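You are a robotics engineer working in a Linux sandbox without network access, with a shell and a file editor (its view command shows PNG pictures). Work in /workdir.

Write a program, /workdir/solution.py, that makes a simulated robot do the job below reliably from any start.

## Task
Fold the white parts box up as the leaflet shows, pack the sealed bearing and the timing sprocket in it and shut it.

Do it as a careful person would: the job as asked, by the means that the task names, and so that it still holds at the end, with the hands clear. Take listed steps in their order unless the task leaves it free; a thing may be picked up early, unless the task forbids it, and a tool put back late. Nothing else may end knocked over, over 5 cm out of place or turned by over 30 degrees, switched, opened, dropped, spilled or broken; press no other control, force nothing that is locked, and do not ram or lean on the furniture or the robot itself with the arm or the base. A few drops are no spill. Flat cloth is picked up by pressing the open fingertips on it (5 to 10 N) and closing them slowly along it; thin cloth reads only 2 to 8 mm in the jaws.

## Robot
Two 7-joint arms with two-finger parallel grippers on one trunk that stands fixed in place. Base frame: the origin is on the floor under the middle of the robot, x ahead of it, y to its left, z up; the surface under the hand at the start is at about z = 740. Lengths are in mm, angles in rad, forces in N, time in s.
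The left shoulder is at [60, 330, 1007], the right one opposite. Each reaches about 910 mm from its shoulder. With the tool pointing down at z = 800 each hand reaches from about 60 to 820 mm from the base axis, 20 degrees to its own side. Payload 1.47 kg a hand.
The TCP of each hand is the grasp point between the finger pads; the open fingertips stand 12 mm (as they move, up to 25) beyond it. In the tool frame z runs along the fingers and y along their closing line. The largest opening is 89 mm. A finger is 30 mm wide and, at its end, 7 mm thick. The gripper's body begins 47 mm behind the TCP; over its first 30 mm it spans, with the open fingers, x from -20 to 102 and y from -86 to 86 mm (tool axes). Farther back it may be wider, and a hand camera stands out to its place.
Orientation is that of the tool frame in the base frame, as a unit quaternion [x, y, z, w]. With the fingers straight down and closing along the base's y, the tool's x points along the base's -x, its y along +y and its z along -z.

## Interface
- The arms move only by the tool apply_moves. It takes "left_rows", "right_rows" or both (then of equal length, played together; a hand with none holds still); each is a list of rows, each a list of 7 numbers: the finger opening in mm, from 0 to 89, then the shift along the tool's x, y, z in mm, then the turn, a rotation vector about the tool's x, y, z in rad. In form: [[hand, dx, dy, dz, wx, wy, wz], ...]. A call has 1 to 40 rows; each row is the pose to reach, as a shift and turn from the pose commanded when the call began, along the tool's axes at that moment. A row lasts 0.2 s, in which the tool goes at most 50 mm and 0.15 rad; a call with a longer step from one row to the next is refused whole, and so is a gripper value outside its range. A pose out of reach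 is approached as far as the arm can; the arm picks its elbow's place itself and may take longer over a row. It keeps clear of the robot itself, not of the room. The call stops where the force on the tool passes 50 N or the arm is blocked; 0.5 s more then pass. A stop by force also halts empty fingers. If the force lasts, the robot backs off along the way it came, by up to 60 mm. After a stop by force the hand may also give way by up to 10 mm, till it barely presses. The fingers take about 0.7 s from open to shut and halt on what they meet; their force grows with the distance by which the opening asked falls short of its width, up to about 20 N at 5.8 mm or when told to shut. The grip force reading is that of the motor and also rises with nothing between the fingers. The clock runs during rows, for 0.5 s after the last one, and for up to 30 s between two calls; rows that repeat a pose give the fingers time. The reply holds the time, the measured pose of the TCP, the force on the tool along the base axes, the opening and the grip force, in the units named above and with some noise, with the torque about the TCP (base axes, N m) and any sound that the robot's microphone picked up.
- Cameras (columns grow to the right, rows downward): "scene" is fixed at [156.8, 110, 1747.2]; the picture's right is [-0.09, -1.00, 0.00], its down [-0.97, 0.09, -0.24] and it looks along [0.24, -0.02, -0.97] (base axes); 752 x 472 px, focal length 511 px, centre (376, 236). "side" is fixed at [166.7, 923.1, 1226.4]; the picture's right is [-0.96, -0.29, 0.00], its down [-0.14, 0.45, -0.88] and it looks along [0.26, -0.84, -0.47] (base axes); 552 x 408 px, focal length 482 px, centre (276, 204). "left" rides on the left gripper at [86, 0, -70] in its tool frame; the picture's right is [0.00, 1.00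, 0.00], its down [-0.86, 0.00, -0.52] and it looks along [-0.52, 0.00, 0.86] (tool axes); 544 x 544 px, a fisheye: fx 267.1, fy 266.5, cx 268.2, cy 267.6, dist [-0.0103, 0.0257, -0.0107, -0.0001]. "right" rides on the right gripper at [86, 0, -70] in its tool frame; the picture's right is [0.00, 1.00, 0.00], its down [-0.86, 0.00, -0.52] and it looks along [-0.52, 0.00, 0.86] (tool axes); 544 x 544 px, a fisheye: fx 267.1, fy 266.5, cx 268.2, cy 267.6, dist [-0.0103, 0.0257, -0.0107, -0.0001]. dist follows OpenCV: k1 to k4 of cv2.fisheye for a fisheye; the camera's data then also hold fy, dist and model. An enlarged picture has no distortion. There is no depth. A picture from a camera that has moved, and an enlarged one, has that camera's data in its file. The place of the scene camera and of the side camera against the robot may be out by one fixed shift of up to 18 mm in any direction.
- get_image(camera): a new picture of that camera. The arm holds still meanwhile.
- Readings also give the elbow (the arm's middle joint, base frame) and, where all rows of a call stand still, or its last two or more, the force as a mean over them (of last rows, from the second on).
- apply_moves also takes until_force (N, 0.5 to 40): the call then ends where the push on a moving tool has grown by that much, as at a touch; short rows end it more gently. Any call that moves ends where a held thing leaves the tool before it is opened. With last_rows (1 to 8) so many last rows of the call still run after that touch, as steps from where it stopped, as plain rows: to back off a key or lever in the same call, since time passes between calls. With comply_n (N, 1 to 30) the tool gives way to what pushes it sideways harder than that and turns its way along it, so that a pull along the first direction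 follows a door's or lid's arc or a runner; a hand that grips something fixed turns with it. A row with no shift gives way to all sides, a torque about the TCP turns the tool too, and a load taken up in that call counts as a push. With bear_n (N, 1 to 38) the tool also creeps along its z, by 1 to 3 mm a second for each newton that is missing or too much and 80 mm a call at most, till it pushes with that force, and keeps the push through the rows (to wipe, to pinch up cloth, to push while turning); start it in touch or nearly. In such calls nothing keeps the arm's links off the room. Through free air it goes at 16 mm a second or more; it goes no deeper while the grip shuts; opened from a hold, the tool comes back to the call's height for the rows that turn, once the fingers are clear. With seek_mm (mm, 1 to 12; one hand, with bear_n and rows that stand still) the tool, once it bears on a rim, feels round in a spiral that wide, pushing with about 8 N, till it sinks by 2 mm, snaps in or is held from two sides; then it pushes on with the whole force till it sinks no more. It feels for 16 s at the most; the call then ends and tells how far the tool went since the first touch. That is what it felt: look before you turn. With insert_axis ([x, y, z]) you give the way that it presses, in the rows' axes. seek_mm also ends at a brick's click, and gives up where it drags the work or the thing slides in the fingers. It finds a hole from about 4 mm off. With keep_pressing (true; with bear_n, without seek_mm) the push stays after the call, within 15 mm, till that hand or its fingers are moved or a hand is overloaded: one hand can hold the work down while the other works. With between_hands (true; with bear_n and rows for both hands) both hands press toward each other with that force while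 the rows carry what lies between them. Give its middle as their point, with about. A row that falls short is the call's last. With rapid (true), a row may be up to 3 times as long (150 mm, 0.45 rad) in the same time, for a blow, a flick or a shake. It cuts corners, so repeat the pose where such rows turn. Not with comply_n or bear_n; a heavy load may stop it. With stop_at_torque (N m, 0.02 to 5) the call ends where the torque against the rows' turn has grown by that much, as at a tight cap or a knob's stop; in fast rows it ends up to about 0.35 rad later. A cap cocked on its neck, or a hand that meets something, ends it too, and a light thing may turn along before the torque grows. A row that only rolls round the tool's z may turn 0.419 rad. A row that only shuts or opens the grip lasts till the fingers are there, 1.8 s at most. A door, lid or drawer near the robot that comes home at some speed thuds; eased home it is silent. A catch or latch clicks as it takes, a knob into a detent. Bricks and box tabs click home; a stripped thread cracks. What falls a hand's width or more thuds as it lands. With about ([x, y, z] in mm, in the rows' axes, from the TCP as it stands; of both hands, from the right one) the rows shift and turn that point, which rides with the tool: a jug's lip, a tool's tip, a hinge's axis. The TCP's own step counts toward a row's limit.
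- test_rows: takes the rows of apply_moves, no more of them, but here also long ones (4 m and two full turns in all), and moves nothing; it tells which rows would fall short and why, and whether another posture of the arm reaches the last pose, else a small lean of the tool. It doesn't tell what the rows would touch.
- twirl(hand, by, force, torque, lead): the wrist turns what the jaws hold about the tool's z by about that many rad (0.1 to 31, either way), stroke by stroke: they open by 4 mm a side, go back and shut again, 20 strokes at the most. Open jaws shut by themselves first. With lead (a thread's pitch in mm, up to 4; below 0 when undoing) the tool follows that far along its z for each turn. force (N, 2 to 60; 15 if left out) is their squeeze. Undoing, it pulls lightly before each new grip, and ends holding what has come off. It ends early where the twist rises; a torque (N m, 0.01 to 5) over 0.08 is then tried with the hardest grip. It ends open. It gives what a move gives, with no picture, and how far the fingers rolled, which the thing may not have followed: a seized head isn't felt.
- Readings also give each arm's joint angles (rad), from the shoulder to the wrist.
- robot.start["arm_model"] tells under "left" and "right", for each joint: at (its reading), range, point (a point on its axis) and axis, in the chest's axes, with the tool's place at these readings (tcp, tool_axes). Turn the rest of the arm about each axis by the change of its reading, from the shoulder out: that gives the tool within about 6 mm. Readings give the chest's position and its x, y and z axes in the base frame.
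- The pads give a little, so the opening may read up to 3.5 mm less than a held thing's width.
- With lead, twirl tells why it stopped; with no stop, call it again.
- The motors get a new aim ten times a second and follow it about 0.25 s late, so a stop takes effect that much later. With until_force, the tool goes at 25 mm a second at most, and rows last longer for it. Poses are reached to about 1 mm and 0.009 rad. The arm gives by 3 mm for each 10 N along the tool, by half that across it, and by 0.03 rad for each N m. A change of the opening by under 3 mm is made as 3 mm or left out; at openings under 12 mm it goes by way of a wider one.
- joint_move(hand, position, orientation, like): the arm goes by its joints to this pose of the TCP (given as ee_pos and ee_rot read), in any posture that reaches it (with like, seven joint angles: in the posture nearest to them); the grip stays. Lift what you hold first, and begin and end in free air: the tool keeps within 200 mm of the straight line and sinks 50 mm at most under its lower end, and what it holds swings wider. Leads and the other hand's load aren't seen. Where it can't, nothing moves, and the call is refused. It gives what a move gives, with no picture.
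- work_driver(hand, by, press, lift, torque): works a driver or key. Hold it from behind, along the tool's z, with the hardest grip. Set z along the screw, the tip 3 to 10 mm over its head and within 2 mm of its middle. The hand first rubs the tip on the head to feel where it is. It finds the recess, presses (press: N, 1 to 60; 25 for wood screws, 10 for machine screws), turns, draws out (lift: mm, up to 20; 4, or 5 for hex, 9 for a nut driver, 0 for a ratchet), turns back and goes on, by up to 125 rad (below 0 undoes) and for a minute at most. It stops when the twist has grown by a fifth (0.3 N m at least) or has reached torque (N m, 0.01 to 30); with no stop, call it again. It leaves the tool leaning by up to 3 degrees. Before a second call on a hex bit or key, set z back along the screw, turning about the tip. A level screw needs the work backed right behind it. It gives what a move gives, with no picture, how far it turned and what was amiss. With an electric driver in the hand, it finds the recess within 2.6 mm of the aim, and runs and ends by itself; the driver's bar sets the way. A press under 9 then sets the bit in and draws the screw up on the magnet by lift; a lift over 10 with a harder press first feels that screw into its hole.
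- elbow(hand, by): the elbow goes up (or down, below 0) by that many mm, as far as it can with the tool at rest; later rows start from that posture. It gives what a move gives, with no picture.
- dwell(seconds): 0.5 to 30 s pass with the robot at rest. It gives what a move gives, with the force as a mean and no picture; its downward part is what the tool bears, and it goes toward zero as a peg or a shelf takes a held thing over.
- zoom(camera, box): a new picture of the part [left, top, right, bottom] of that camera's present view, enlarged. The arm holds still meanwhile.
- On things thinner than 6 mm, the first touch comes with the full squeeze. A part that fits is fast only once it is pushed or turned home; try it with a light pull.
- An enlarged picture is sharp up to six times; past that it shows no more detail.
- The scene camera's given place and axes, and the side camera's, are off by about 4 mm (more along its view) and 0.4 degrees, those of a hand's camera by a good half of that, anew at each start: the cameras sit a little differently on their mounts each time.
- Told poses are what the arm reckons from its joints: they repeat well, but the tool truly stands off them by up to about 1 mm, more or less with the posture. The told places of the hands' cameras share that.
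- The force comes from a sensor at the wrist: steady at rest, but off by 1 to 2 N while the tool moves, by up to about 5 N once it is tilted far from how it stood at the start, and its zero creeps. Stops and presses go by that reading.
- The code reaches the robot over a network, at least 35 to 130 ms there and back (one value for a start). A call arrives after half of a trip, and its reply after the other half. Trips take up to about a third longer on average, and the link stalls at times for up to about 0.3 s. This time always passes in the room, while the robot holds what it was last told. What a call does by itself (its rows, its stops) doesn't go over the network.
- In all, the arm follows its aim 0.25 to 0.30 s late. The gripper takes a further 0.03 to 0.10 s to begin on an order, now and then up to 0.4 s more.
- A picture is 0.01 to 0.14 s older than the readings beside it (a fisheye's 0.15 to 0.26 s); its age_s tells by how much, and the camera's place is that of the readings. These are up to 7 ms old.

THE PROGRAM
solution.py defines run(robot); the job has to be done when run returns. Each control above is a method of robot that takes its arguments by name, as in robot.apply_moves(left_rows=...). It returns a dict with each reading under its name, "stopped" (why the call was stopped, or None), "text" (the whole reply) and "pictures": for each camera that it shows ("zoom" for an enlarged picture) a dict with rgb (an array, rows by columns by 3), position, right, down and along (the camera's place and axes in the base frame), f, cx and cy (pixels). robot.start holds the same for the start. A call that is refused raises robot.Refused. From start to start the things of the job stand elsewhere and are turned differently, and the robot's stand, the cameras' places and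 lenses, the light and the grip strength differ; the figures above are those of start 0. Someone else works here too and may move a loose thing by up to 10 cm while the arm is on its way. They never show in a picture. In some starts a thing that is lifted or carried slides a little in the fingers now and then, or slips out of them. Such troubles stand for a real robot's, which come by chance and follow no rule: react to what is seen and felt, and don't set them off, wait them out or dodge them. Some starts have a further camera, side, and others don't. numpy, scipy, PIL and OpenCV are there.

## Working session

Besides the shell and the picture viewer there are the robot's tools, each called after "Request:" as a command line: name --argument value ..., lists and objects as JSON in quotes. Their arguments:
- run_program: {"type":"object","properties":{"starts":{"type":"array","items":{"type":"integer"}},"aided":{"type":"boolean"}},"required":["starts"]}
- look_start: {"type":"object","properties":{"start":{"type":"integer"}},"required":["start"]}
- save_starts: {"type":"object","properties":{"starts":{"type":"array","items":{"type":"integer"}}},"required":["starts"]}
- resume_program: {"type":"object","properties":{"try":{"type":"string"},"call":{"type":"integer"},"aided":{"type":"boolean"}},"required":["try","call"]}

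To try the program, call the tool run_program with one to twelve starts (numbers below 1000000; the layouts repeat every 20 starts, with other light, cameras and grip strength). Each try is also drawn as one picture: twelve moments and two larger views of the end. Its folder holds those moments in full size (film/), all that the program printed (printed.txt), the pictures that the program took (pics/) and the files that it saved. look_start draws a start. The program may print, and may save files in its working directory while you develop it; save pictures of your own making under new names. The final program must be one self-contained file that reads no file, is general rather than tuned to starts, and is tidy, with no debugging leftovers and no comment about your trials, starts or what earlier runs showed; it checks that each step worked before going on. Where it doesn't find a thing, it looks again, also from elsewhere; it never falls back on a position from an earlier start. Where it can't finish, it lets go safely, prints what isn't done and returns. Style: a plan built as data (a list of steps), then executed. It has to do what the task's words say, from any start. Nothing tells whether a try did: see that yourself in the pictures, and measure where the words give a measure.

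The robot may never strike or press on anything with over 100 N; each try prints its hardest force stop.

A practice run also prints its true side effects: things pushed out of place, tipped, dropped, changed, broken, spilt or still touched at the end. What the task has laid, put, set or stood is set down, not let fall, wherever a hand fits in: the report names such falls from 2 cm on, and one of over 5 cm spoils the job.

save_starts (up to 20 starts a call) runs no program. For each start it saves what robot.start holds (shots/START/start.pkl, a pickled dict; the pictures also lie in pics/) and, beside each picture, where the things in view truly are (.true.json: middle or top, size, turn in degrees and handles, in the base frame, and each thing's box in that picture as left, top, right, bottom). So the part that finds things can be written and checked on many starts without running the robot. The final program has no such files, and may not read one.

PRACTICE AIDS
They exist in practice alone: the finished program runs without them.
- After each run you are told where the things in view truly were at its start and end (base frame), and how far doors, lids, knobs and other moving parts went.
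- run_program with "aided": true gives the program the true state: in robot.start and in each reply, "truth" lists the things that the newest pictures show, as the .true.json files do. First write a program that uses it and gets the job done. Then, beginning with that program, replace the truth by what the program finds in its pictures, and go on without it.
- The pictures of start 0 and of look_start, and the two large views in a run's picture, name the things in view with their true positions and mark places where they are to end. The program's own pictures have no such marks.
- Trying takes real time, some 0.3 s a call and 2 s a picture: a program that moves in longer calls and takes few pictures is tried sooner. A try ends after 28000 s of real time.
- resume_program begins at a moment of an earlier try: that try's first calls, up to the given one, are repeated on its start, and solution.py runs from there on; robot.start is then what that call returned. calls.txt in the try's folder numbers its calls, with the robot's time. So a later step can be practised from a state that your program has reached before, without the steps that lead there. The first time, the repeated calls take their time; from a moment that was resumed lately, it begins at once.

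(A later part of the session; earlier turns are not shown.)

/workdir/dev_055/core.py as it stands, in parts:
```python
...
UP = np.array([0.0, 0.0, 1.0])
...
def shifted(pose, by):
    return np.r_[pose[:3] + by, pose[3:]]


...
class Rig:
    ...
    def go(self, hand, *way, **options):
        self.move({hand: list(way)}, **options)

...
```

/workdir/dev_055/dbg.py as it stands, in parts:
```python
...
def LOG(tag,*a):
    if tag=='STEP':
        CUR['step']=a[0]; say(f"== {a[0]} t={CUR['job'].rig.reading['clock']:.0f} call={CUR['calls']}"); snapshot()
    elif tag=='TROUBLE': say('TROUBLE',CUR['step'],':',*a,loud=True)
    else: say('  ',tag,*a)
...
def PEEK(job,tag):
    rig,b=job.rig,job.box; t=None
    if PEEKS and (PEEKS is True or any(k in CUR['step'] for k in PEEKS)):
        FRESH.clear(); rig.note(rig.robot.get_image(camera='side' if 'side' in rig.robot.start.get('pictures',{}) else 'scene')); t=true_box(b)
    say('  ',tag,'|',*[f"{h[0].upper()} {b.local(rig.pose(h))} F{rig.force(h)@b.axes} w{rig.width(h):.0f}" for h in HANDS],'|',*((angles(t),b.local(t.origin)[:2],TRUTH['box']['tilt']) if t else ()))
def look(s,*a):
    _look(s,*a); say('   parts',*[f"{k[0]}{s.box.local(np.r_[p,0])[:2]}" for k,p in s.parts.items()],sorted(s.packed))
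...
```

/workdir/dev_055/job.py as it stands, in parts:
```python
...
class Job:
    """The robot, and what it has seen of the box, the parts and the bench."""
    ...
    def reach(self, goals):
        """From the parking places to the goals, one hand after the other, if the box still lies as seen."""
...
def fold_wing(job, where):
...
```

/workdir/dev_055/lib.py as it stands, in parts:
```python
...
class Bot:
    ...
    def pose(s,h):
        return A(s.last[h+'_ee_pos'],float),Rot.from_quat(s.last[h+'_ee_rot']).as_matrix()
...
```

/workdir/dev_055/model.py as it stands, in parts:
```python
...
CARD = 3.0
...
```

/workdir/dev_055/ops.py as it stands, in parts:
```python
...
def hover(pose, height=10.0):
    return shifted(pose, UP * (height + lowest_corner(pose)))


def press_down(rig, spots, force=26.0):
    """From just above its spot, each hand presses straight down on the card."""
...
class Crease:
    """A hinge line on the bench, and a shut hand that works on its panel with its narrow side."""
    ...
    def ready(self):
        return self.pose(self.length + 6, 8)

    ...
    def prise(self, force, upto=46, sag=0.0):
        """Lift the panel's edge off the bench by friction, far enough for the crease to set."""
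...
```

```bash
cd /workdir/dev; cat job.py
```

```text
# ---------------------------------------------------------------- what is known of the scene

SIGN = {"left": 1, "right": -1}
RIGHT_SHOULDER = vec(60, -330)
PARK_Y = {"left": 320.0, "right": -130.0}
PARK_HEIGHT = 246.0


class Job:
    """The robot, and what it has seen of the box, the parts and the bench."""

    def __init__(self, robot):
        self.rig = Rig(robot)
        self.cameras = {hand: Camera() for hand in HANDS}
        self.box = self.bench = self.spot = None
        self.parts, self.packed = {}, set()
        self.attempt, self.trouble, self.tabs_home = 0, None, False

    def views(self, hands=HANDS):
        return [View(self.rig.picture(hand), self.cameras[hand]) for hand in hands]

    def overview(self):
        """Pictures of the whole bench from high up, with the hands turned both ways; from elsewhere at each attempt."""
        views, aside = [], 30 * self.attempt * (-1) ** self.attempt
        for yaw, x in ((0, 420), (180, 520)):
            self.stand({hand: vec(x + aside, (200 - aside / 2) * sign, TABLE_Z + 280, yaw * sign, 0, 0, 0)
                        for hand, sign in SIGN.items()})
            views += self.views()
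        return views

    def stand(self, poses):
        """Go to upright poses high up, turn there, and come to rest with the elbows up."""
        rig = self.rig
        rig.move({hand: [np.r_[pose[:3], rig.aim[hand][3], 0, 0, pose[6]]] for hand, pose in poses.items()})
        rig.move({hand: [pose] for hand, pose in poses.items()}, rest=2)
        for hand, pose in poses.items():
            if abs(rig.reading[hand + "_joint angles"][2]) > 0.5:
                rig.straighten(hand, pose)
                rig.go(hand, pose, rest=1)

    def parking(self, hand, yaw, gap=0.0):
        """A place from which the hand's camera looks down on its end of the box."""
        x, y = max(self.spot.origin[0], 430) - 86, PARK_Y[hand] + np.clip(self.box.origin[1], -100, 0)
        return vec(x, y, TABLE_Z + PARK_HEIGHT, SIGN[hand] * max(SIGN[hand] * yaw, 12), 0, 0, gap)

    def park(self, yaw=180):
        self.rig.rise(HANDS, 120)
        self.stand({hand: self.parking(hand, yaw * SIGN[hand]) for hand in HANDS})

    def look(self, before, after):
        """Clear the view and measure the box and the parts again."""
        self.park()
        views = self.views()
        box = track(views, self.box, before, after)
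        if box is None:
            views += self.overview()
            box = track(views, self.box, before, after)
            self.park()
        if box is None:
            raise Failed("the box cannot be made out")
        self.box = box
        for name, known in self.parts.items():
            if self.sees(views, name, box.origin[:2], 66):
                self.packed.add(name)
            elif self.sees(views, name, known, 130):
                self.packed.discard(name)

    def sees(self, views, name, middle, half):
        """Whether the part shows within `half` of `middle`; if so, its place is noted."""
        seen = find_part(views, name, middle, np.broadcast_to(half, 2), self.box, self.bench)
        if seen is not None:
            self.parts[name] = seen
        return seen is not None

    def reach(self, goals):
        """From the parking places to the goals, one hand after the other, if the box still lies as seen."""
        rig = self.rig
        self.stand({hand: self.parking(hand, goal[3], goal[6]) for hand, goal in goals.items()})
        for hand, goal in goals.items():
            rig.go(hand, changed(goal, z=max(goal[2], TABLE_Z + 110)), rest=2)
        self.confirm(goals)
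        rig.move({hand: [goal] for hand, goal in goals.items()}, speed=150.0, rest=2)
        for hand in goals:
            rig.tare(hand)

    def confirm(self, hands):
        if agreement(self.views(hands), self.box) < (0.3 if self.attempt else 0.52):
            raise Failed("the box has been moved")

    def let_go(self):
        """Open what pinches the card and draw each hand back along its fingers, the holding hand last."""
        rig = self.rig
        for hand in sorted(HANDS, key=lambda hand: rig.force(hand)[2]):
            pose = rig.pose(hand)
            if pose[2] < TABLE_Z + 120:
                with suppress(Failed, rig.robot.Refused):
                    rig.go(hand, pose, speed=40.0)
                    if 1.5 < rig.width(hand) < 44:
                        rig.grip(hand, 62)
                    rig.go(hand, shifted(rig.aim[hand], -70 * orientation(pose)[:, 2]), speed=80.0)


# ---------------------------------------------------------------- getting ready

def survey(job):
    """Find the blank, the parts and a free place to work in."""
    if not job.attempt:
        for hand in HANDS:
            job.rig.straighten(hand, vec(420, 200 * SIGN[hand], TABLE_Z + 280, 0, 0, 0, 0))
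    views = job.overview()
    box = search(views, Box(480, 60, 0), 240, 60)
    box = refine(views, box, (12, 8, 6, 4, 2.5, 2, 2), calibrate=True)
    if agreement(views, box) < 0.6:
        raise Failed("the blank cannot be made out")
    job.box, job.bench = box, Bench(views, box)
    job.spot = free_spot(job.bench)
    locate_parts(job, views, PARTS)


def locate_parts(job, views, names):
    for name in names:
        if not job.sees(views, name, (500, -50), (340, 500)):
            raise Failed(f"the {name} cannot be found")


def free_spot(bench):
    """Where the blank lies square to the robot, on the bench, clear of the leaflet and in easy reach."""
    def cost(spot):
        outline = spot.edges()[0]
        crowded = max(0, 50 - bench.read(bench.room, outline).min())
        overhang = max(0, 20 - bench.read(bench.inside, outline).min())
        return 100 * crowded + 10 * overhang + abs(spot.origin[0] - 450)
    return min((Box(x, 0, 0) for x in range(350, 511, 5)), key=cost)


def between(box, goal, share):
    return Box(*(box.numbers() + (goal.numbers() - box.numbers()) * share)[:3])


def leeway(job, points):
    """How far a part's middle at these points is from the blank's way to its spot and the fingers' places there."""
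    swept = [between(job.box, job.spot, share).distance(points) for share in np.linspace(0, 1, 9)]
    fingers = [np.linalg.norm((points - job.spot.point(place))[..., :2], axis=-1) - 20
               for place in ((0, -222, 0), (-160, 0, 0), (160, 0, 0))]
    return np.min(swept + fingers, 0)


def out_of_the_way(job, name):
    return leeway(job, np.r_[job.parts[name], TABLE_Z]) > 42


def move_aside(job, name):
    """Set the part down at the nearest place where it hinders nothing."""
    bench, grid = job.bench, job.bench.grid
    free = (leeway(job, grid) > 65) & (job.spot.local(grid)[..., 1] < -130)
    free &= (bench.read(bench.inside, grid) > 50) & (bench.read(bench.room, grid) > 90)
    free &= abs(np.linalg.norm(grid[..., :2] - RIGHT_SHOULDER, axis=-1) - 430) < 190
    for other in job.parts.keys() - {name}:
        free &= np.linalg.norm(grid[..., :2] - job.parts[other], axis=-1) > 100
    if not free.any():
        raise Failed(f"there is no room for the {name}")
    goal = grid[free][np.linalg.norm(grid[free][:, :2] - job.parts[name], axis=1).argmin()]
    held = pick_up(job, name)
    set_down(job, name, [np.r_[goal[:2], held[2:]]], 0.0)


def lies_near(job, spot):
    return np.linalg.norm(job.box.origin - spot.origin) < 18 and abs(job.box.yaw - spot.yaw) < 6


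def slide_box(job, goal):
    """Press on the card with both hands and draw the box along the bench."""
    rig, box = job.rig, job.box
    front = -117 if abs(box.folds["front wall"]) < 8 else -10
    holds = {"right": ((0, front, CARD), -180, (0, -10)), "left": ((0, 225, CARD), 180, (0, 10))}

    def spots(box):
        return {hand: box.pose(*hold) for hand, hold in holds.items()}
    job.reach({hand: hover(spot) for hand, spot in spots(box).items()})
    press_down(rig, spots(box), 8.0)
    stages = [spots(between(box, goal, share)) for share in np.linspace(0, 1, 21)]
    rig.move({hand: [rig.aim[hand] + stage[hand] - stages[0][hand] for stage in stages] for hand in HANDS},
             speed=50.0, rest=2)
    lag = {hand: (stages[-1][hand] - rig.pose(hand))[:3] * (1, 1, 0) for hand in HANDS}
    rig.move({hand: [shifted(rig.aim[hand], lag[hand])] for hand in HANDS}, speed=30.0, rest=2)
    job.box = goal.folded(box.folds)


def calibrate(job):
    """See the blank with both hands turned both ways, which shows how the cameras sit on them."""
    views = []
    for yaw, shift in ((0, 130), (180, 0)):
        job.stand({hand: shifted(job.parking(hand, yaw * SIGN[hand]), vec(shift, 0, 0)) for hand in HANDS})
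        views += job.views()
    job.box = refine(views, job.box, (6, 4, 2.5, 2, 2), calibrate=True)


# ---------------------------------------------------------------- folding

def fold_side(job, where):
    rig, box, side = job.rig, job.box, SIDES[where]
    crease = Crease(rig, box, "right", 0, (86.5 * side, 0), (side, 0), 52.0)
    hold = box.pose((0, 35, CARD), 270, (0, 28))
    job.reach({"right": crease.ready(), "left": hover(hold)})
    press_down(rig, {"left": hold})
    if box.folds[f"{where} side"] < 15:
        crease.prise(11.0)
    crease.fold_over(151, 8, aside=(0, -25, 0))


def fold_ear(job, where, end):
    """One hand pinches the side wall upright, the other sweeps the ear round."""
    rig, box, side, way = job.rig, job.box, SIDES[where], {"front": -1, "back": 1}[end]
    holder, sweeper = ("left", "right") if end == "front" else ("right", "left")

    def arc(degrees):
        cos, sin = np.cos(np.radians(degrees)), np.sin(np.radians(degrees))
        ear, behind = vec(-side * sin, way * cos, 0), vec(side * cos, way * sin, 0)
        return box.pose(vec(86.5 * side, 88.3 * way, 22) + 38 * ear + behind * (1.5 + abs(behind) @ [FINGER, 10, 0]), 0)
    first = min(-10, box.folds[f"{where} {end} ear"]) - 16
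    job.reach({sweeper: changed(arc(first), z=TABLE_Z + 85),
               holder: box.pose((86.5 * side, -42 * way, 28), -270 * way, (0, -20 * way), gap=56)})
    rig.grip(holder, 0)
    rig.go(sweeper, arc(first), speed=70.0)
    rig.go(sweeper, *map(arc, np.linspace(first + 6, 172, 32)), speed=60.0, rest=2)
    rig.go(sweeper, *map(arc, np.linspace(166, 65, 9)), changed(arc(65), z=TABLE_Z + 85), speed=100.0)
    rig.grip(holder, 56)


def hold_floor(job, goal):
    """The left hand holds the box down by its floor; the right one stands ready at `goal`."""
    hold = job.box.pose((0, 38, CARD), 270, (0, 17))
    job.reach({"right": goal, "left": hover(hold)})
    press_down(job.rig, {"left": hold})


def raise_front(job):
    """Stand the front wall up and crease the inner wall in over the ears."""
    rig, box = job.rig, job.box
    crease = Crease(rig, box, "right", -270, (0, -91.5), (0, -1), 107.8)
    hold_floor(job, crease.ready())
    if box.folds["front wall"] < 12:
        crease.prise(6.0, upto=42, sag=3.0)
    else:
        rig.go("right", crease.pose(100, 25), crease.pose(75, 55), speed=60.0)
    over = (60, 72), (40, 80), (15, 88), (0, 92), (-15, 90), (-30, 84), (-40, 72), (-42, 65), (-43, 57), (-72, 56)
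    rig.go("right", *(crease.pose(*point) for point in over), speed=40.0, rest=2)
    PEEK(job, 'over')
    rig.go("right", *(box.pose(on_inner_wall(90, roll, 40) + (0, FINGER, -3), -270) for roll in (105, 120, 135)),
           speed=30.0, rest=2)
    PEEK(job, 'hook')
    rig.go("right", *(crease.pose(*point) for point in ((-72, 50), (-60, 70), (-30, 100), (0, 110))), speed=50.0)


def roll_front(job):
    """With one finger on either side, turn the inner wall down and squeeze it against the front wall."""
    rig, box = job.rig, job.box

    def rolled(wall, roll):
        tip, lean = on_inner_wall(wall, roll, 36), min(40, (180 - roll) / 2)
        gap = min(62, (tip[1] + 93.5) / np.cos(np.radians(lean))) if roll > 95 else 62
        return box.pose(tip - backward(lean) * gap / 2 + backward(lean - 90) * finger_rise(gap), -180, (0, -lean), gap)

    def astride(z, lean, gap, span):
        return box.pose((0, -93 + span / 2, z), -180, (0, -lean), gap)

    def follow(*poses):
        for pose in poses:
            for _ in range(3):
                with suppress(Slipped):     # the springy wall gives way between the jaws
                    rig.go("right", pose, speed=30.0, rest=3)
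                    break
            PEEK(job, 'roll')
    hold_floor(job, rolled(35, 40))
    follow(*(rolled(*folds) for folds in ((48, 50), (60, 60), (75, 75), (87, 92), (90, 115), (90, 135), (90, 150))))
    follow(astride(18, 3, 30, 30))
    for _ in range(5):
        gap = rig.width("right")
        follow(astride(6, 0, gap + 2, gap), astride(6, 9, 0, gap - 8))
        if rig.width("right") < 18:
            break
        follow(astride(12, 9, 0, gap - 8))
    follow(*(astride(*pose) for pose in ((5, 0, 0, 11), (5, 0, 14, 12), (15, 0, 14, 12), (15, 0, 0, 11), (4, 0, 0, 11))))
    rig.go("right", rig.pose("right"), speed=30.0)
    rig.grip("right", 40)
    rig.go("right", changed(rig.aim["right"], z=TABLE_Z + 105), speed=80.0)
    press_tabs(job)


def press_tabs(job):
    rig, top = job.rig, job.box.pose((0, -88, 56), -270)
    rig.go("right", changed(top, z=TABLE_Z + 105), hover(top), rest=2)
    rig.tare("right")
    PEEK(job, 'above')
    for force in (8, 16, 25, 34):
        rig.bear({"right": (changed(top, z=min(top[2], rig.pose("right")[2])), UP * force)})
        PEEK(job, 'pressed')
    job.tabs_home = rig.clicks >= 2 or (rig.force("right")[2] > 18 and 52 < rig.pose("right")[2] - TABLE_Z < 57)
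    rig.rise(["right"], 110)


def fold_wing(job, where):
    rig, box, side = job.rig, job.box, SIDES[where]
    crease = Crease(rig, box, "left", 0, (82 * side, 236), (side, 0), 44.3)
    hold = box.pose((-48 * side, 220, CARD), -270, (0, -24))
    job.reach({"left": crease.ready(), "right": hover(hold)})
    press_down(rig, {"right": hold})
    if box.folds[f"{where} wing"] < 15:
        crease.prise({"near": 13.0, "far": 11.0}[where])
    crease.fold_over(173, 2, aside=(0, 20, 0))


def fold_flap(job):
    """The flap is left short of square: its spring is what keeps the lid shut."""
    rig, box = job.rig, job.box
    crease = Crease(rig, box, "left", 270, (0, 316), (0, 1), 43.5)
    hold = box.pose((0, 200, CARD), -270, (0, -10))
    job.reach({"left": crease.ready(), "right": hover(hold)})
    press_down(rig, {"right": hold})
    if box.folds["flap"] < 15:
        crease.prise(11.0)
    crease.fold_over(112, 0)


def raise_back(job):
    """Lift the lid by its flap, get under it, and stand it and the back wall up."""
    rig, box = job.rig, job.box

    def go(speed, *points):
        rig.go("left", *(from_behind(box, point) for point in points), speed=speed)
    hold = box.pose((0, -36, CARD), -270, (0, -18))
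    job.reach({"right": hover(hold), "left": from_behind(box, vec(0, 356, 10))})
    press_down(rig, {"right": hold}, 24.0)
    if box.folds["back wall"] + box.folds["lid"] < 15:
        go(40.0, on_back(180, 0, 2.8))
        go(80.0, *(on_back(180, 0, lid) for lid in range(5, 61, 5)))
        go(120.0, *(on_back(180, 0, lid) for lid in range(55, 9, -5)))
    go(110.0, on_back(158, 0, 8), *(on_back(158, 0, lid) for lid in range(10, 86, 5)))
    go(80.0, on_back(60, 0, 85), on_back(10, 0, 80))
    go(30.0, *(on_back(9, wall, 80 - 0.4 * wall) for wall in range(5, 56, 5)))
    PEEK(job, 'pass 1')
    go(50.0, *(on_back(9, wall, 80 - 0.4 * wall) for wall in (40, 25)), on_back(51, 15) + (0, 16, -3))
    PEEK(job, 'rest 1')
    go(30.0, on_back(46, 14), *(on_back(44, wall) for wall in range(20, 91, 10)))
    rig.wait(8)
    PEEK(job, 'pass 2')
    go(60.0, *(on_back(44, wall) for wall in (75, 60, 45, 30)), vec(0, 190, 25), vec(0, 290, 40))


# ---------------------------------------------------------------- packing and shutting

LOOKOUT = vec(40, 0, 62)    # where the fingertips stand, from a part, for the hand's camera to see it whole


def grasp_frame(job, name):
    """The part's place, turned so that the hand reaches it and the open fingers keep clear of other things."""
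    middle = job.parts[name]

    def clearance(yaw):
        frame = Frame(*middle, yaw)
        fingers = frame.point([(x, y, 0) for x in (-FINGER, 0, FINGER) for y in (-45, 45)])
        others = [np.linalg.norm(fingers[:, :2] - job.parts[other], axis=1).min() - 25
                  for other in job.parts.keys() - {name}]
        reach = 230 - abs(np.linalg.norm(frame.point(LOOKOUT)[:2] - RIGHT_SHOULDER) - 470)
        return min(30, reach, *others, np.abs(job.box.local(fingers)[:, :2]).max(1).min() - 108)
    heading = np.degrees(np.arctan2(*(middle - RIGHT_SHOULDER)[::-1]))
    return Frame(*middle, max(min(0, heading - 20) - np.arange(0, 255, 15), key=clearance))


def sight(job, name):
    """Bring the right hand's camera close over the part, and tell whether it shows there."""
    rig = job.rig
    job.stand({hand: job.parking(hand, 0 if hand == "right" else 180) for hand in HANDS})
    rig.go("right", grasp_frame(job, name).pose(LOOKOUT + UP * 50, 0))
    for _ in range(3):
        known = job.parts[name]
        rig.go("right", grasp_frame(job, name).pose(LOOKOUT, 0), rest=2)
        if not job.sees(job.views(["right"]), name, known, 110):
            break
        LOG('seen', name, known, job.parts[name], SCORES[name])
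        if np.linalg.norm(job.parts[name] - known) < 15:
            return True
    rig.rise(["right"], 120)
    return False


def pick_up(job, name):
    """Take the part from above, and tell the pose in which it is lifted a little."""
    rig = job.rig
    if not sight(job, name):
        locate_parts(job, job.overview(), [name])
        if not sight(job, name):
            raise Failed(f"the {name} is not where it was seen")
    frame = grasp_frame(job, name)
    rig.go("right", frame.pose((0, 0, 62), 0, gap=76), rest=2)
    rig.go("right", frame.pose((0, 0, 3), 0, gap=76), speed=60.0, rest=2)
    rig.grip("right", 40, rest=4)
    if not is_holding(rig):
        rig.grip("right", 76)
        raise Failed(f"the jaws did not get the {name}")
    return frame.pose((0, 0, 28), 0, gap=40)


def is_holding(rig):
    return 44 < rig.width("right") < 56


def set_down(job, name, way, level):
    """Carry the part along the way and lower it till the surface at `level` takes it."""
    rig = job.rig
    rig.go("right", changed(rig.aim["right"], z=TABLE_Z + 28), speed=60.0)
    rig.go("right", *way, speed=120.0, rest=2)
    if not is_holding(rig):
        raise Failed(f"the {name} slipped out of the jaws")
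    rig.tare("right")
    for z in (18, 14, 10, 7, 4.5, 2):
        rig.go("right", changed(way[-1], z=TABLE_Z + level + z), speed=60.0 if z == 18 else 20.0, rest=2)
        if rig.force("right")[2] > 2.5:
            break
    LOG('set', z, rig.force('right'), rig.width('right'))
    rig.grip("right", 64, rest=3)
    job.parts[name] = way[-1][:2]


def pack(job, name):
    box = job.box
    others = [job.parts[other] for other in job.packed]
    slot = max((vec(x, 0, 0) for x in (-35, 35, -46, 46)),
               key=lambda slot: min([66, *(np.linalg.norm(box.point(slot)[:2] - other) for other in others)]))
    held = pick_up(job, name)
    outside = (held - np.r_[box.origin, held[3:]])[:2]
    near = np.r_[box.origin[:2] + outside * min(1, 185 / np.linalg.norm(outside)), held[2:]]
    above = box.pose(slot + UP * 72, -180 * (held[3] < -90), gap=held[6])
    set_down(job, name, [near, changed(near, z=above[2]), above], CARD)


def tuck_flap(job):
    """The left hand brings the lid over and backs the box; the right one steers the flap in."""
    rig, box = job.rig, job.box
    wall, lid = box.folds["back wall"], box.folds["lid"]

    def at_flap(lid, flap, reach=20):
        return from_front(box, on_back(reach, 88, lid, flap))
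    stop = from_front(box, vec(0, -94, 42), 58)
    job.reach({"right": shifted(stop, box.axes @ (0, -12, 0)), "left": from_behind(box, vec(0, 280, 40))})
    rig.move({"right": [stop], "left": [from_behind(box, on_back(25, wall - 10, lid - 10))]}, speed=80.0)
    rig.go("left", *(from_behind(box, on_back(25, *folds)) for folds in np.linspace((wall, lid), (75, 55), 4)),
           from_behind(box, on_back(25, 87, 58), 45), from_behind(box, on_back(60, 87, 66), 30), speed=40.0, rest=2)
    PEEK(job, 'over')
    clear = box.axes @ (0, -40, 0)
    rig.go("right", shifted(stop, clear), shifted(at_flap(58, 55), clear), at_flap(58, 55), speed=80.0)
    rig.go("right", at_flap(70, 62), speed=30.0, rest=2)
    PEEK(job, 'flap')
    rig.go("left", from_behind(box, on_back(60, 87, 40), 30), from_behind(box, vec(0, 112, 85)),
           from_behind(box, vec(0, 108, 40)), speed=80.0)
    rig.go("left", from_behind(box, on_back(40, 88)), speed=30.0, rest=2)
    rig.go("right", at_flap(71, 80), at_flap(72, 104), speed=30.0, rest=2)
    PEEK(job, 'aimed')
    rig.go("right", at_flap(79, 102), changed(at_flap(79, 102), z=TABLE_Z + 60), speed=30.0, rest=2)
    PEEK(job, 'in')
    rig.go("right", shifted(rig.aim["right"], box.axes @ (0, -15, 0)), speed=50.0)


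def shut_lid(job):
    rig, box = job.rig, job.box

    def above(y, z):
        return box.pose((0, y, z), -180, (0, -30))
    if box.folds["back wall"] + box.folds["lid"] < 160:
        tuck_flap(job)
    else:
        job.reach({"right": above(-100, 100), "left": from_behind(box, vec(0, 125, 40))})
        rig.go("left", from_behind(box, on_back(40, 88)), speed=30.0)
    rig.go("right", above(-100, 100), above(-62, 100), speed=100.0)
    rig.go("right", above(-66, 54), speed=40.0, rest=2)
    rig.wait(8)
    PEEK(job, 'pressed')
    rig.go("right", above(-66, 90), speed=30.0)
    rig.go("left", shifted(rig.aim["left"], box.axes @ (0, 30, 0)), speed=30.0)


# ---------------------------------------------------------------- the plan

@dataclass
class Step:
    what: str
    act: Callable
    args: tuple = ()
    done: Callable = None                       # the check; without one, the action checks itself
    folds: dict = field(default_factory=dict)   # how the panels should stand afterwards
    needs: tuple = ()                           # earlier steps that must still hold


def total(job, *names):
    return sum(job.box.folds[name] for name in names)


def panel_step(name, act, args, rest, least, needs, also=()):
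    return Step(f"fold the {name}", act, args, lambda job: total(job, name) >= least, {name: rest, **dict(also)}, needs)


def slide_step(what, y, needs=()):
    def goal(job):
        return Box(job.spot.origin[0], y, 0)
    return Step(what, lambda job: slide_box(job, goal(job)), done=lambda job: lies_near(job, goal(job)), needs=needs)


CLEAR = tuple(Step(f"move the {name} out of the way", move_aside, (name,), partial(out_of_the_way, name=name))
              for name in PARTS)
AT_SPOT = (*CLEAR, slide_step("slide the blank to a free place", 0.0, CLEAR))
LID_AT_HAND = (slide_step("slide the lid within easy reach", -100.0),)
PACKED = tuple(Step(f"pack the {name}", pack, (name,), lambda job, name=name: name in job.packed) for name in PARTS)

PLAN = [
    Step("find the blank and the parts", survey),
    *AT_SPOT,
    Step("calibrate the cameras", calibrate),
    *(panel_step(f"{where} side", fold_side, (where,), 85, 76, AT_SPOT,
                 {f"{where} front ear": -11, f"{where} back ear": -11}) for where in SIDES),
    *(panel_step(f"{where} {end} ear", fold_ear, (where, end), 90, 72, AT_SPOT)
      for end in ("front", "back") for where in SIDES),
    Step("raise the front wall", raise_front, (),
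         lambda job: total(job, "front wall") > 35 and total(job, "front wall", "wall top", "inner wall") > 90,
         {"front wall": 51, "wall top": 48, "inner wall": 18}, AT_SPOT),
    Step("roll the inner wall down till its tabs click", roll_front, (),
         lambda job: job.tabs_home and total(job, "front wall") > 78 and total(job, "wall top", "inner wall") > 150,
         {"front wall": 89.5, "wall top": 88, "inner wall": 91, "near side": 89, "far side": 89}, AT_SPOT),
    *LID_AT_HAND,
    *(panel_step(f"{where} wing", fold_wing, (where,), 98, 89, LID_AT_HAND) for where in SIDES),
    panel_step("flap", fold_flap, (), 58, 45, LID_AT_HAND),
    Step("raise the back wall and the lid", raise_back, (),
         lambda job: total(job, "back wall") > 30 and total(job, "back wall", "lid") > 65, {"back wall": 45, "lid": 40}),
    *PACKED,
    Step("shut the lid", shut_lid, (), lambda job: total(job, "back wall") > 81 and total(job, "back wall", "lid") > 176,
         {"back wall": 88, "lid": 93, "flap": 86}, PACKED),
]
ATTEMPTS = 4


def tried(job, action, *args):
    """Whether the action ran to its end; if it did not, the hands let go."""
    try:
        action(*args)
    except (Failed, job.rig.robot.Refused) as trouble:
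        LOG('TROUBLE', trouble)
        job.trouble = trouble
        job.let_go()
        return False
    return True


def carry_out(job, step):
    """Act, look, and act again till the step's check holds."""
    before = job.box.folds if job.box else {}
    for attempt in range(ATTEMPTS + 1):
        if step.done and step.done(job):
            return
        if attempt == ATTEMPTS:
            raise Failed(job.trouble)
        for need in step.needs:
            carry_out(job, need)
        job.attempt, job.trouble = attempt, "its check does not hold"
        if tried(job, step.act, job, *step.args) and not step.done:
            return
        if job.spot and not any(tried(job, job.look, before, step.folds) for _ in range(2)):
            raise Failed(job.trouble)


def run(robot):
    job = Job(robot)
    for index, step in enumerate(PLAN):
        try:
            LOG('STEP', step.what)
            carry_out(job, step)
        except Failed as trouble:
            print(f"Could not {step.what}: {trouble}.")
            print("Not done:", "; ".join(left.what for left in PLAN[index:]))
            return
    print("The box is folded, packed and shut.")
```

```bash
cd /workdir/dev; cat dbg.py; ls /workdir/runs | tail -20; ls /workdir/runs/057* | head -30; cat /workdir/runs/057*/printed.txt | cut -c1-250
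```

```text
import pickle,zlib
np.set_printoptions(precision=1, suppress=True, linewidth=220)
SCORES={}; TRUTH={}; FRESH=set(); REC=[]; STATE={}; CUR={'step':'','job':None}
TN={'near side':'left side','far side':'right side','near front ear':'left front ear','far front ear':'right front ear','near back ear':'left back ear','far back ear':'right back ear','front wall':'front wall','wall top':'wall top','inner wall':'inner wall','back wall':'back wall','lid':'lid','near wing':'left lid wing','far wing':'right lid wing','flap':'lid flap'}
SHORT=dict(zip(TN,'S- S+ Ef- Ef+ Eb- Eb+ F T I B L W- W+ P'.split()))
PN={'bearing':'sealed bearing','sprocket':'timing sprocket'}
OUT=[]
def say(*a,loud=False):
    t=' '.join(f'{x:.1f}' if isinstance(x,float) else str(x) for x in a)
    with open('log.txt','a') as f: f.write(t+'\n')
    if loud: print(t[:200])
def LOG(tag,*a):
    if tag=='STEP':
        CUR['step']=a[0]; say(f"== {a[0]} t={CUR['job'].rig.reading['clock']:.0f} call={CUR['calls']}"); snapshot()
    elif tag=='TROUBLE': say('TROUBLE',CUR['step'],':',*a,loud=True)
    else: say('  ',tag,*a)
def snapshot():
    j=CUR['job']
    STATE[CUR['step']]=(CUR['calls'],zlib.compress(pickle.dumps(dict(aim=j.rig.aim,zero=j.rig.zero,clicks=j.rig.clicks,cams={h:(c.mount,c.tint) for h,c in j.cameras.items()},box=j.box and j.box.numbers(),spot=j.spot and j.spot.numbers(),parts=j.parts,tabs=j.tabs_home,packed=j.packed,bench=j.bench and (j.bench.inside.clip(-100,100).astype(np.int8),j.bench.room.clip(0,120).astype(np.int8))))))
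    pickle.dump(STATE,open('state.pkl','wb'))
_note=Rig.note; _check=Rig.check; _jinit=Job.__init__; _views=Job.views; _track=track; _confirm=Job.confirm; _survey=survey; _cal=calibrate; _look=Job.look
CUR['calls']=0
def note(s,r):
    CUR['calls']+=1
    for l in r.get('text','').split('\n'):
        if l and not l.startswith(('clock','left_','right_','chest','left joints','right joints','taken')) and 'as was asked' not in l and 'f, cx and cy' not in l: say('  MSG',l[:200])
    tr=r.get('truth')
    if tr and r.get('pictures'):
        if isinstance(tr,dict): tr=tr['things']
        for t in tr:
            n=t['name'].replace('white parts box','').strip() or 'box'
            TRUTH[n]=t; FRESH.add(n)
    return _note(s,r)
def check(s,r,hands):
    try: _check(s,r,hands)
    except Failed:
        b=CUR['job'].box
        for h in hands: say('  FAIL',h,b.local(s.pose(h)) if b else '',s.pose(h),s.force(h),np.array(s.reading[h+'_joint angles']))
        raise
def jinit(s,robot):
    _jinit(s,robot); CUR['job']=s
    if 'RESUME' in globals():
        import base64
        step,(calls,d)=pickle.loads(base64.b64decode(RESUME)); d=pickle.loads(zlib.decompress(d)); CUR['calls']=calls
        s.rig.aim,s.rig.zero,s.rig.clicks,s.parts=d['aim'],d['zero'],d['clicks'],d['parts']
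        for h,(m,t) in d['cams'].items(): s.cameras[h].mount[:]=m; s.cameras[h].tint=t
        s.box=Box.of(d['box']); s.spot=Box.of(d['spot'])
        k=[p.what for p in PLAN].index(step); del PLAN[:k]; s.bench=Bench.__new__(Bench); s.bench.grid=bench_grid((500,0),(440,720),4,TABLE_Z); s.bench.inside,s.bench.room=(x.astype(float) for x in d['bench']); s.packed=d['packed']; s.tabs_home=d.get('tabs',False)
    if 'UNTIL' in globals(): del PLAN[[p.what for p in PLAN].index(UNTIL)+1:]
def true_box(old):
    T=TRUTH
    if 'box' not in FRESH: return None
    yaw=T['box']['yaw']
    n=[(k,p) for k,p in {'front wall':(0,-91.5),'back wall':(0,91.5),'left side':(-86.5,0),'right side':(86.5,0)}.items() if k in FRESH]
    ax=[np.degrees(np.arctan2(T[k]['axis'][1],T[k]['axis'][0])) for k,_ in n]
    ax=[(a-yaw+45)%90-45+yaw for a in ax]; yaw=np.mean(ax+[yaw])
    o=np.mean([np.array(T[k]['pivot'][:2])-rot_z(yaw)[:2,:2]@p for k,p in n]+[T['box']['centre'][:2]],0)
    return Box(*o,yaw,{k:T[v]['now'] if v in FRESH else old.folds[k] for k,v in TN.items()})
def angles(b,fresh=True):
    return ' '.join(f"{SHORT[k]}{'=' if TN[k] in FRESH or not fresh else '?'}{b.folds[k]:.0f}" for k in TN if abs(b.folds[k])>.6)
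def views(s,hands=HANDS):
    FRESH.clear(); v=_views(s,hands); t=s.box and true_box(s.box)
    REC.append(dict(step=CUR['step'],t=s.rig.reading['clock'],hands=list(hands),pics=[dict(x.picture,rgb=cv2.imencode('.png',np.asarray(x.picture['rgb']))[1]) for x in v],mounts=[x.mount.copy() for x in v],tints=[x.camera.tint for x in v],
        box=s.box and s.box.numbers(),true=t and t.numbers(),fresh=[k for k in TN if TN[k] in FRESH],parts={k:TRUTH[n]['centre'] for k,n in PN.items() if n in FRESH},kind=''))
    with open('looks.pkl','ab') as f:
        if len(REC)>1: pickle.dump(REC[-2],f)
    return v
def track(views,box,before,expected):
    REC[-1].update(kind='look',expected=expected,before=before)
    b=_track(views,box,before,expected); t=true_box(box.folded(expected))
    if t:
        say('   true',t.numbers()[:3],angles(t),*[f"{k[0]}{t.local(TRUTH[n]['centre'])}" for k,n in PN.items() if n in FRESH],'tilt',TRUTH['box']['tilt'])
        if USE_TRUTH: return t
    if b:
        say('   seen',b.numbers()[:3],angles(b,False),f'agree {agreement(views,b):.2f}')
        if t:
            e=(b.numbers()-t.numbers()); bad={SHORT[k]:round(x) for k,x in zip(NAMES[1:],e[3:]) if abs(x)>4 and TN[k] in FRESH}
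            if bad or abs(e[:3]).max()>2: say('   VISION ERR',e[:3],bad)
    else: say('   LOST')
    with open('last.pkl','wb') as f: pickle.dump(REC[-1],f)
    return b
def confirm(s,hands):
    v=s.views(hands); REC[-1]['kind']='confirm'; a=agreement(v,s.box); t=true_box(s.box)
    moved=t and np.linalg.norm(t.origin-s.box.origin)
    say('   confirm',f'{a:.2f}','moved',moved)
    if (moved or 0)>8 if USE_TRUTH else a<(0.3 if s.attempt else 0.52): raise Failed('the box has been moved')
def after(f):
    def g(job):
        f(job); t=true_box(job.box); say('   got',job.box.numbers()[:3],'true',t and t.numbers()[:3],'spot',job.spot.origin[0],job.parts,*[c.mount for c in job.cameras.values()])
        if USE_TRUTH and t: job.box=t
    return g
for p in PLAN:
    if p.act in (survey,calibrate): p.act=after(p.act)
def PEEK(job,tag):
    rig,b=job.rig,job.box; t=None
    if PEEKS and (PEEKS is True or any(k in CUR['step'] for k in PEEKS)):
        FRESH.clear(); rig.note(rig.robot.get_image(camera='side' if 'side' in rig.robot.start.get('pictures',{}) else 'scene')); t=true_box(b)
    say('  ',tag,'|',*[f"{h[0].upper()} {b.local(rig.pose(h))} F{rig.force(h)@b.axes} w{rig.width(h):.0f}" for h in HANDS],'|',*((angles(t),b.local(t.origin)[:2],TRUTH['box']['tilt']) if t else ()))
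def look(s,*a):
    _look(s,*a); say('   parts',*[f"{k[0]}{s.box.local(np.r_[p,0])[:2]}" for k,p in s.parts.items()],sorted(s.packed))
Job.look=look; Rig.note=note; Rig.check=check; Job.__init__=jinit; Job.views=views; Job.confirm=confirm
_run=run
def run(robot):
    try: _run(robot)
    finally:
        with open('looks.pkl','ab') as f:
            if REC: pickle.dump(REC[-1],f)
        say('END t=',CUR['job'].rig.reading['clock'])
054_start12
054_start13
054_start14
054_start2
054_start6
054_start9
055_start20
055_start21
055_start23
055_start24
055_start27
055_start28
055_start33
055_start35
055_start36
055_start37
055_start38
055_start39
056_start27
057_start27
calls.txt
film
film.png
log.txt
looks.pkl
pics
printed.txt
solution.py
state.pkl
Traceback (most recent call last):
  File "solution.py", line 1505, in run
    LOG('STEP',f.__name__); f(job)
                            ~^^^^^
  File "solution.py", line 1495, in exp
    rig.go('right',*(crease.pose(183*np.cos(np.radians(d))+2,max(3,183*np.sin(np.radians(d))-30)) for d in a),speed=60.,rest=2); PEEK(job,f'at {a}')
    ~~~~~~^^^^^^^^^^^^^^^^^^^^^^^^^^^^^^^^^^^^^^^^^^^^^^^^^^^^^^^^^^^^^^^^^^^^^^^^^^^^^^^^^^^^^^^^^^^^^^^^^^^^^^^^^^^^^^^^^^^^^
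  File "solution.py", line 200, in go
    self.move({hand: list(way)}, **options)
    ~~~~~~~~~^^^^^^^^^^^^^^^^^^^^^^^^^^^^^^
  File "solution.py", line 185, in move
    self.check(reply, parts)
    ~~~~~~~~~~^^^^^^^^^^^^^^
  File "solution.py", line 1406, in check
    try: _check(s,r,hands)
         ~~~~~~^^^^^^^^^^^
  File "solution.py", line 197, in check
    raise (Slipped if "left the tool" in why else Failed)(f"a move was cut short ({why})")
<run_path>.Failed: a move was cut short (stopped in row 4 (right hand): the force on the tool passed its limit at 55 N (the readings are from after the stop); the commanded pose is now the measured one)
```

```bash
cd /workdir; ls; ls start0/pics; cat notes* 2>/dev/null | head -50
```

```text
dev
dev_054
dev_055
pics
runs
shots
solution.py
start0
tab.py
v
000_left.json
000_left.png
000_right.json
000_right.png
000_scene.json
000_scene.png
000_side.json
000_side.png
```

```bash
cd /workdir; cat runs/057*/log.txt | cut -c1-260
```

```text
== exp t=528 call=298
   confirm 0.99 moved 0.8
   bear [-5.7  5.8  5.2]
   bear [-5.3  4.3  4.4]
   bear [-4.3  2.7  3.6]
   touch [184.7   1.8] [2.2 0.9]
   seat [184.8   0.6] [3.4 3.3]
   bear [-0.9 -0.2 -0.7]
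   bite [184.2   0.6] [4.3 2.7]
   seat [184.6   0.5] [4.3 3.5]
   bear [-0.8  0.2 -0.5]
   bite [184.    0.7] [6.2 2.5]
   prise -0.5 [133.9 124.6] [6.9 4.1]
   prised | L [  0.7 122.    9.8] F[ 3.3 -1.3 22.9] w0 R [ -1.2 -57.4 124.6] F[-1.3 -6.9  4.1] w0 | S-=89 S+=89 Ef-=90 Ef+=90 Eb-=88 Eb+=89 F=89 T=90 I=90 B=42 W-?1 [-1.1 25.5] 42
   at (46, 50) | L [  0.7 122.1   9.7] F[ 3.5 -1.3 22.8] w0 R [ -1.1 -44.  138.1] F[-3.7 -7.   6. ] w0 | S-=89 S+=89 Ef-=90 Ef+=90 Eb-=88 Eb+=89 F=89 T=90 I=90 B=48 W-?1 [-1.1 32.3] 48
   at (55, 60) | L [  0.7 122.1   9.7] F[ 3.7 -1.5 22.4] w0 R [ -0.8 -20.8 155.4] F[-7.5 -9.6 14.1] w0 | S-=89 S+=89 Ef-=90 Ef+=90 Eb-=88 Eb+=89 F=89 T=90 I=90 B=58 W-?1 [-0.9 43.9] 57
   at (65, 70) | L [  0.7 122.1   9.7] F[ 4.1 -1.5 22.1] w0 R [ -0.2  10.7 171.4] F[-13.3 -10.9  25.4] w0 | S-=89 S+=89 Ef-=90 Ef+=90 Eb-=88 Eb+=89 F=89 T=90 I=90 B=69 W-?1 [-0.8 59.5] 69
   at (75, 80) | L [  0.8 122.1   9.8] F[ 4.1 -1.6 22.1] w0 R [  0.1  45.3 181. ] F[-9.2 -4.9 24.6] w0 | S-=89 S+=89 Ef-=90 Ef+=90 Eb-=89 Eb+=89 F=89 T=90 I=90 B=80 W-?1 [-0.7 76.9] 80
   at (85, 89) | L [  0.8 122.1   9.8] F[ 4.  -1.6 22.3] w0 R [  0.5  76.4 184.4] F[-6.1 -0.7 22.8] w0 | S-=89 S+=89 Ef-=90 Ef+=90 Eb-=90 Eb+=90 F=89 T=90 I=90 B=90 W-?1 [-0.6 92.7] 90
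  MSG stops so far: 1, the hardest at 55 N
  MSG stopped in row 4 (right hand): the force on the tool passed its limit at 55 N (the readings are from after the stop); the commanded pose is now the measured one
  FAIL right [  1.3  56.7 183.2] [ 455.9  -33.2  923.2 -268.7   -1.    -1.9    0. ] [-1.8 -0.8  3.5] [ 0.1  0.1  0.5  2.  -0.   1.   2.2]
```

View /workdir/runs/057_start27/film.png

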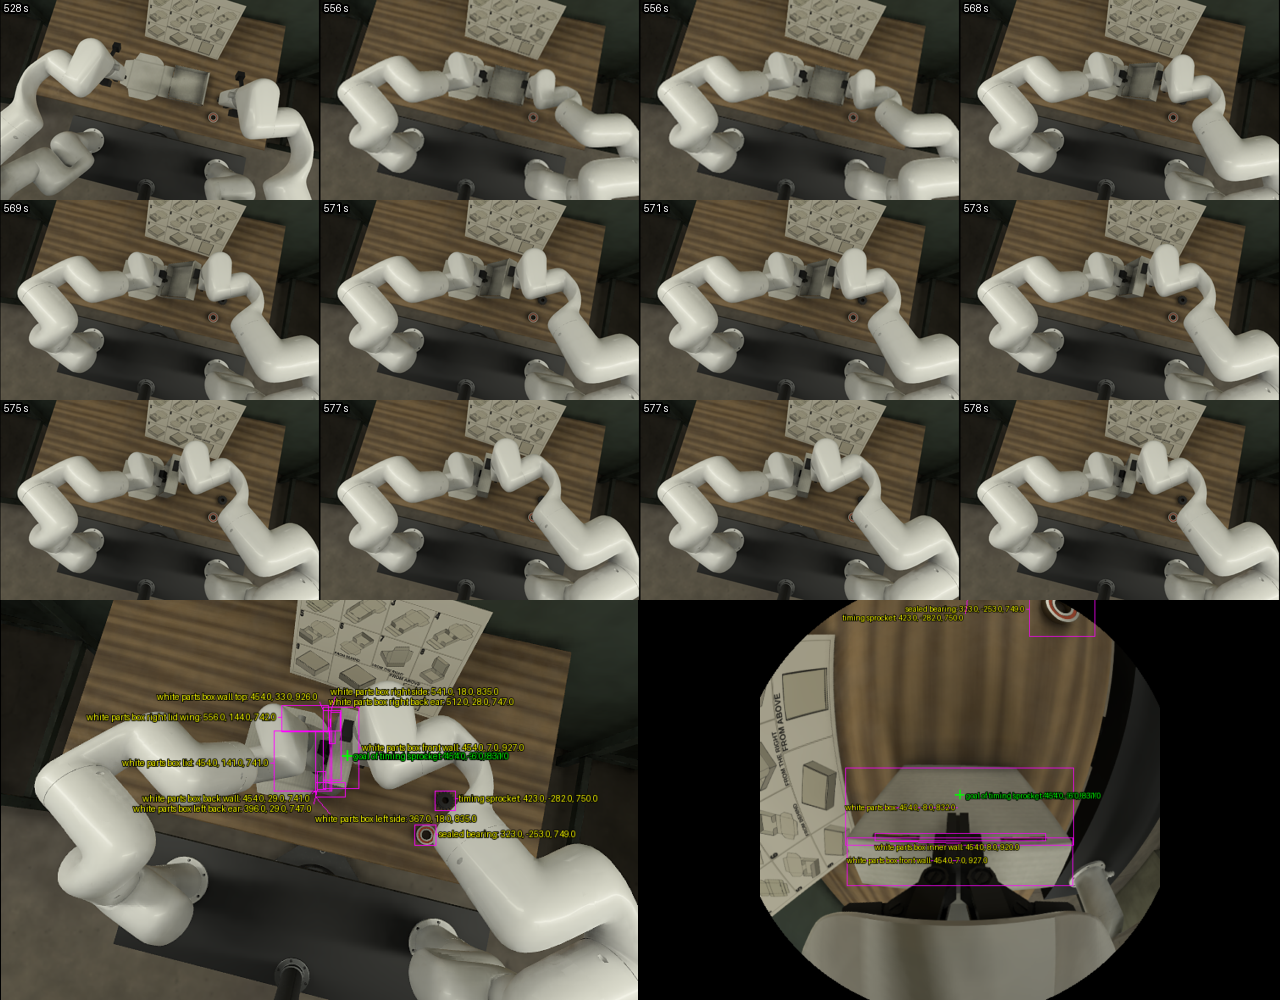

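View /workdir/start0/pics/000_scene.png

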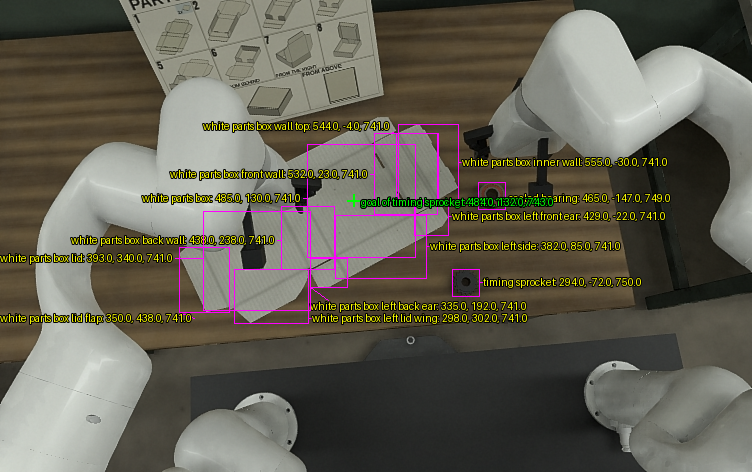

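```bash
cd /workdir/dev; cat > x1.py <<'E'

def exp(job):
    rig, box = job.rig, job.box
    crease = Crease(rig, box, "right", -270, (0, 91.5), (0, -1), 184.5)
    hold = box.pose((0, 122, CARD), 270, (0, 25))
    job.reach({"right": crease.ready(), "left": hover(hold)})
    press_down(rig, {"left": hold})
    crease.prise(6.0, upto=42)
    PEEK(job,'prised')
    def arc(d, f=6):
        cos, sin = np.cos(np.radians(d)), np.sin(np.radians(d))
        return crease.pose(183.5 * cos + 1.0 * sin, 1.5 + 183.5 * sin - cos, (f*cos, f*sin))
    for a in ((46,50),(55,60),(65,70),(75,80),(85,89)):
        rig.go('right',*map(arc,a),speed=40.,rest=2); PEEK(job,f'at {a}')
    for a in ((85,80,75,70),(65,60,55,50),(45,40,35),(30,25,20),(15,10)):
        rig.go('right',*map(arc,a),speed=60.,rest=2); PEEK(job,f'at {a}')
    rig.go('right',crease.pose(192,30),speed=20.,rest=2); PEEK(job,'clear')
    rig.go('left',shifted(rig.pose('left'),UP*30),speed=20.); PEEK(job,'let go')
    job.look(job.box.folds, {'back wall':12,'lid':-15})
def exp2(job):
    fold_wing(job,'near'); PEEK(job,'wing')
    job.look(job.box.folds, {'back wall':10,'lid':-12,'near wing':98})
def run(robot):
    job=Job(robot)
    for f in (exp,exp2):
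        LOG('STEP',f.__name__); f(job)
E
./mk -r 055_start27 'fold the near wing' PEEKS=True x1.py
```

```text
055_start27 fold the near wing call 298
```

Request:
resume_program --try "055_start27" --call 298 --aided true

```text
start 27: the program ran to its end; ended at 671 s after 90 calls; force stops 0; side effects: none; picture: runs/058_start27/film.png
truly, at the start (base frame, mm): white parts box middle [490.0, 57.0, 741.0], turned 2.0 degrees; sealed bearing middle [323.0, -253.0, 749.0], turned -153.0 degrees; white parts box inside top [489.0, 59.0, 743.0], turned 2.0 degrees; timing sprocket middle [423.0, -282.0, 750.0], turned 103.0 degrees; white parts box back wall middle [486.0, 174.0, 741.0], turned to -0.0 degrees (shut 90.0, open 0.0); white parts box left back ear middle [375.0, 171.0, 741.0], turned to 0.0 degrees (shut 90.0, open 0.0); white parts box left side middle [377.0, 54.0, 741.0], turned to 0.0 degrees (shut 90.0, open 0.0); white parts box inner wall middle [494.0, -118.0, 741.0], turned to 0.0 degrees (shut 90.0, open 0.0); white parts box right back ear middle [598.0, 177.0, 741.0], turned to 0.0 degrees (shut 90.0, open 0.0); white parts box wall top middle [493.0, -89.0, 741.0], turned to -0.0 degrees (shut 90.0, open 0.0); white parts box right side middle [602.0, 60.0, 741.0], turned to 0.0 degrees (shut 90.0, open 0.0); white parts box left front ear middle [381.0, -63.0, 741.0], turned to -0.0 degrees (shut 90.0, open 0.0); white parts box lid middle [484.0, 286.0, 741.0], turned to 0.0 degrees (shut 90.0, open 0.0); white parts box left lid wing middle [381.0, 287.0, 741.0], turned to 0.0 degrees (shut 90.0, open 0.0); white parts box front wall middle [493.0, -60.0, 741.0], turned to -0.0 degrees (shut 90.0, open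 0.0); white parts box right lid wing middle [585.0, 292.0, 741.0], turned to 0.0 degrees (shut 90.0, open 0.0)
truly, at the end (base frame, mm): white parts box middle [453.0, -89.0, 741.0], turned 0.0 degrees; sealed bearing middle [323.0, -253.0, 749.0], turned -153.0 degrees; white parts box inside top [453.0, -87.0, 743.0], turned 0.0 degrees; timing sprocket middle [423.0, -282.0, 750.0], turned 103.0 degrees; white parts box lid flap middle [454.0, 243.0, 792.0], turned to 0.3 degrees (shut 90.0, open 0.0); white parts box wall top middle [453.0, -177.0, 793.0], turned to 89.5 degrees (shut 90.0, open 0.0); white parts box left lid wing middle [374.0, 137.0, 790.0], turned to 97.4 degrees (shut 90.0, open 0.0); white parts box left front ear middle [395.0, -177.0, 767.0], turned to 89.6 degrees (shut 90.0, open 0.0); white parts box front wall middle [453.0, -181.0, 767.0], turned to 89.4 degrees (shut 90.0, open 0.0); white parts box inner wall middle [453.0, -174.0, 767.0], turned to 89.7 degrees (shut 90.0, open 0.0); white parts box lid middle [454.0, 137.0, 770.0], turned to -1.1 degrees (shut 90.0, open 0.0); white parts box left side middle [366.0, -89.0, 767.0], turned to 89.2 degrees (shut 90.0, open 0.0); white parts box right front ear middle [510.0, -177.0, 767.0], turned to 89.6 degrees (shut 90.0, open 0.0); white parts box right lid wing middle [556.0, 140.0, 771.0], turned to 0.1 degrees (shut 90.0, open 0.0); white parts box right side middle [540.0, -89.0, 767.0], turned to 89.2 degrees (shut 90.0, open 0.0); white parts box left back ear middle [395.0, 1.0, 767.0], turned to 87.6 degrees (shut 90.0, open 0.0)
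truly, parts that move: white parts box back wall turns from 90 (shut) to 0 (open) degrees: -0 at the start, -0 to 88.4 on the way, 12.8 at the end; white parts box left back ear turns from 90 (shut) to 0 (open) degrees: 0 at the start, 0 to 89.5 on the way, 87.6 at the end; white parts box left side turns from 90 (shut) to 0 (open) degrees: 0 at the start, 0 to 89.3 on the way, 89.2 at the end; white parts box inner wall turns from 90 (shut) to 0 (open) degrees: 0 at the start, 0 to 89.7 on the way, 89.7 at the end; white parts box right back ear turns from 90 (shut) to 0 (open) degrees: 0 at the start, 0 to 90 on the way, 88.9 at the end; white parts box wall top turns from 90 (shut) to 0 (open) degrees: -0 at the start, -0 to 89.6 on the way, 89.5 at the end; white parts box right side turns from 90 (shut) to 0 (open) degrees: 0 at the start, 0 to 89.2 on the way, 89.2 at the end; white parts box left front ear turns from 90 (shut) to 0 (open) degrees: -0 at the start, -0 to 90.1 on the way, 89.6 at the end
```

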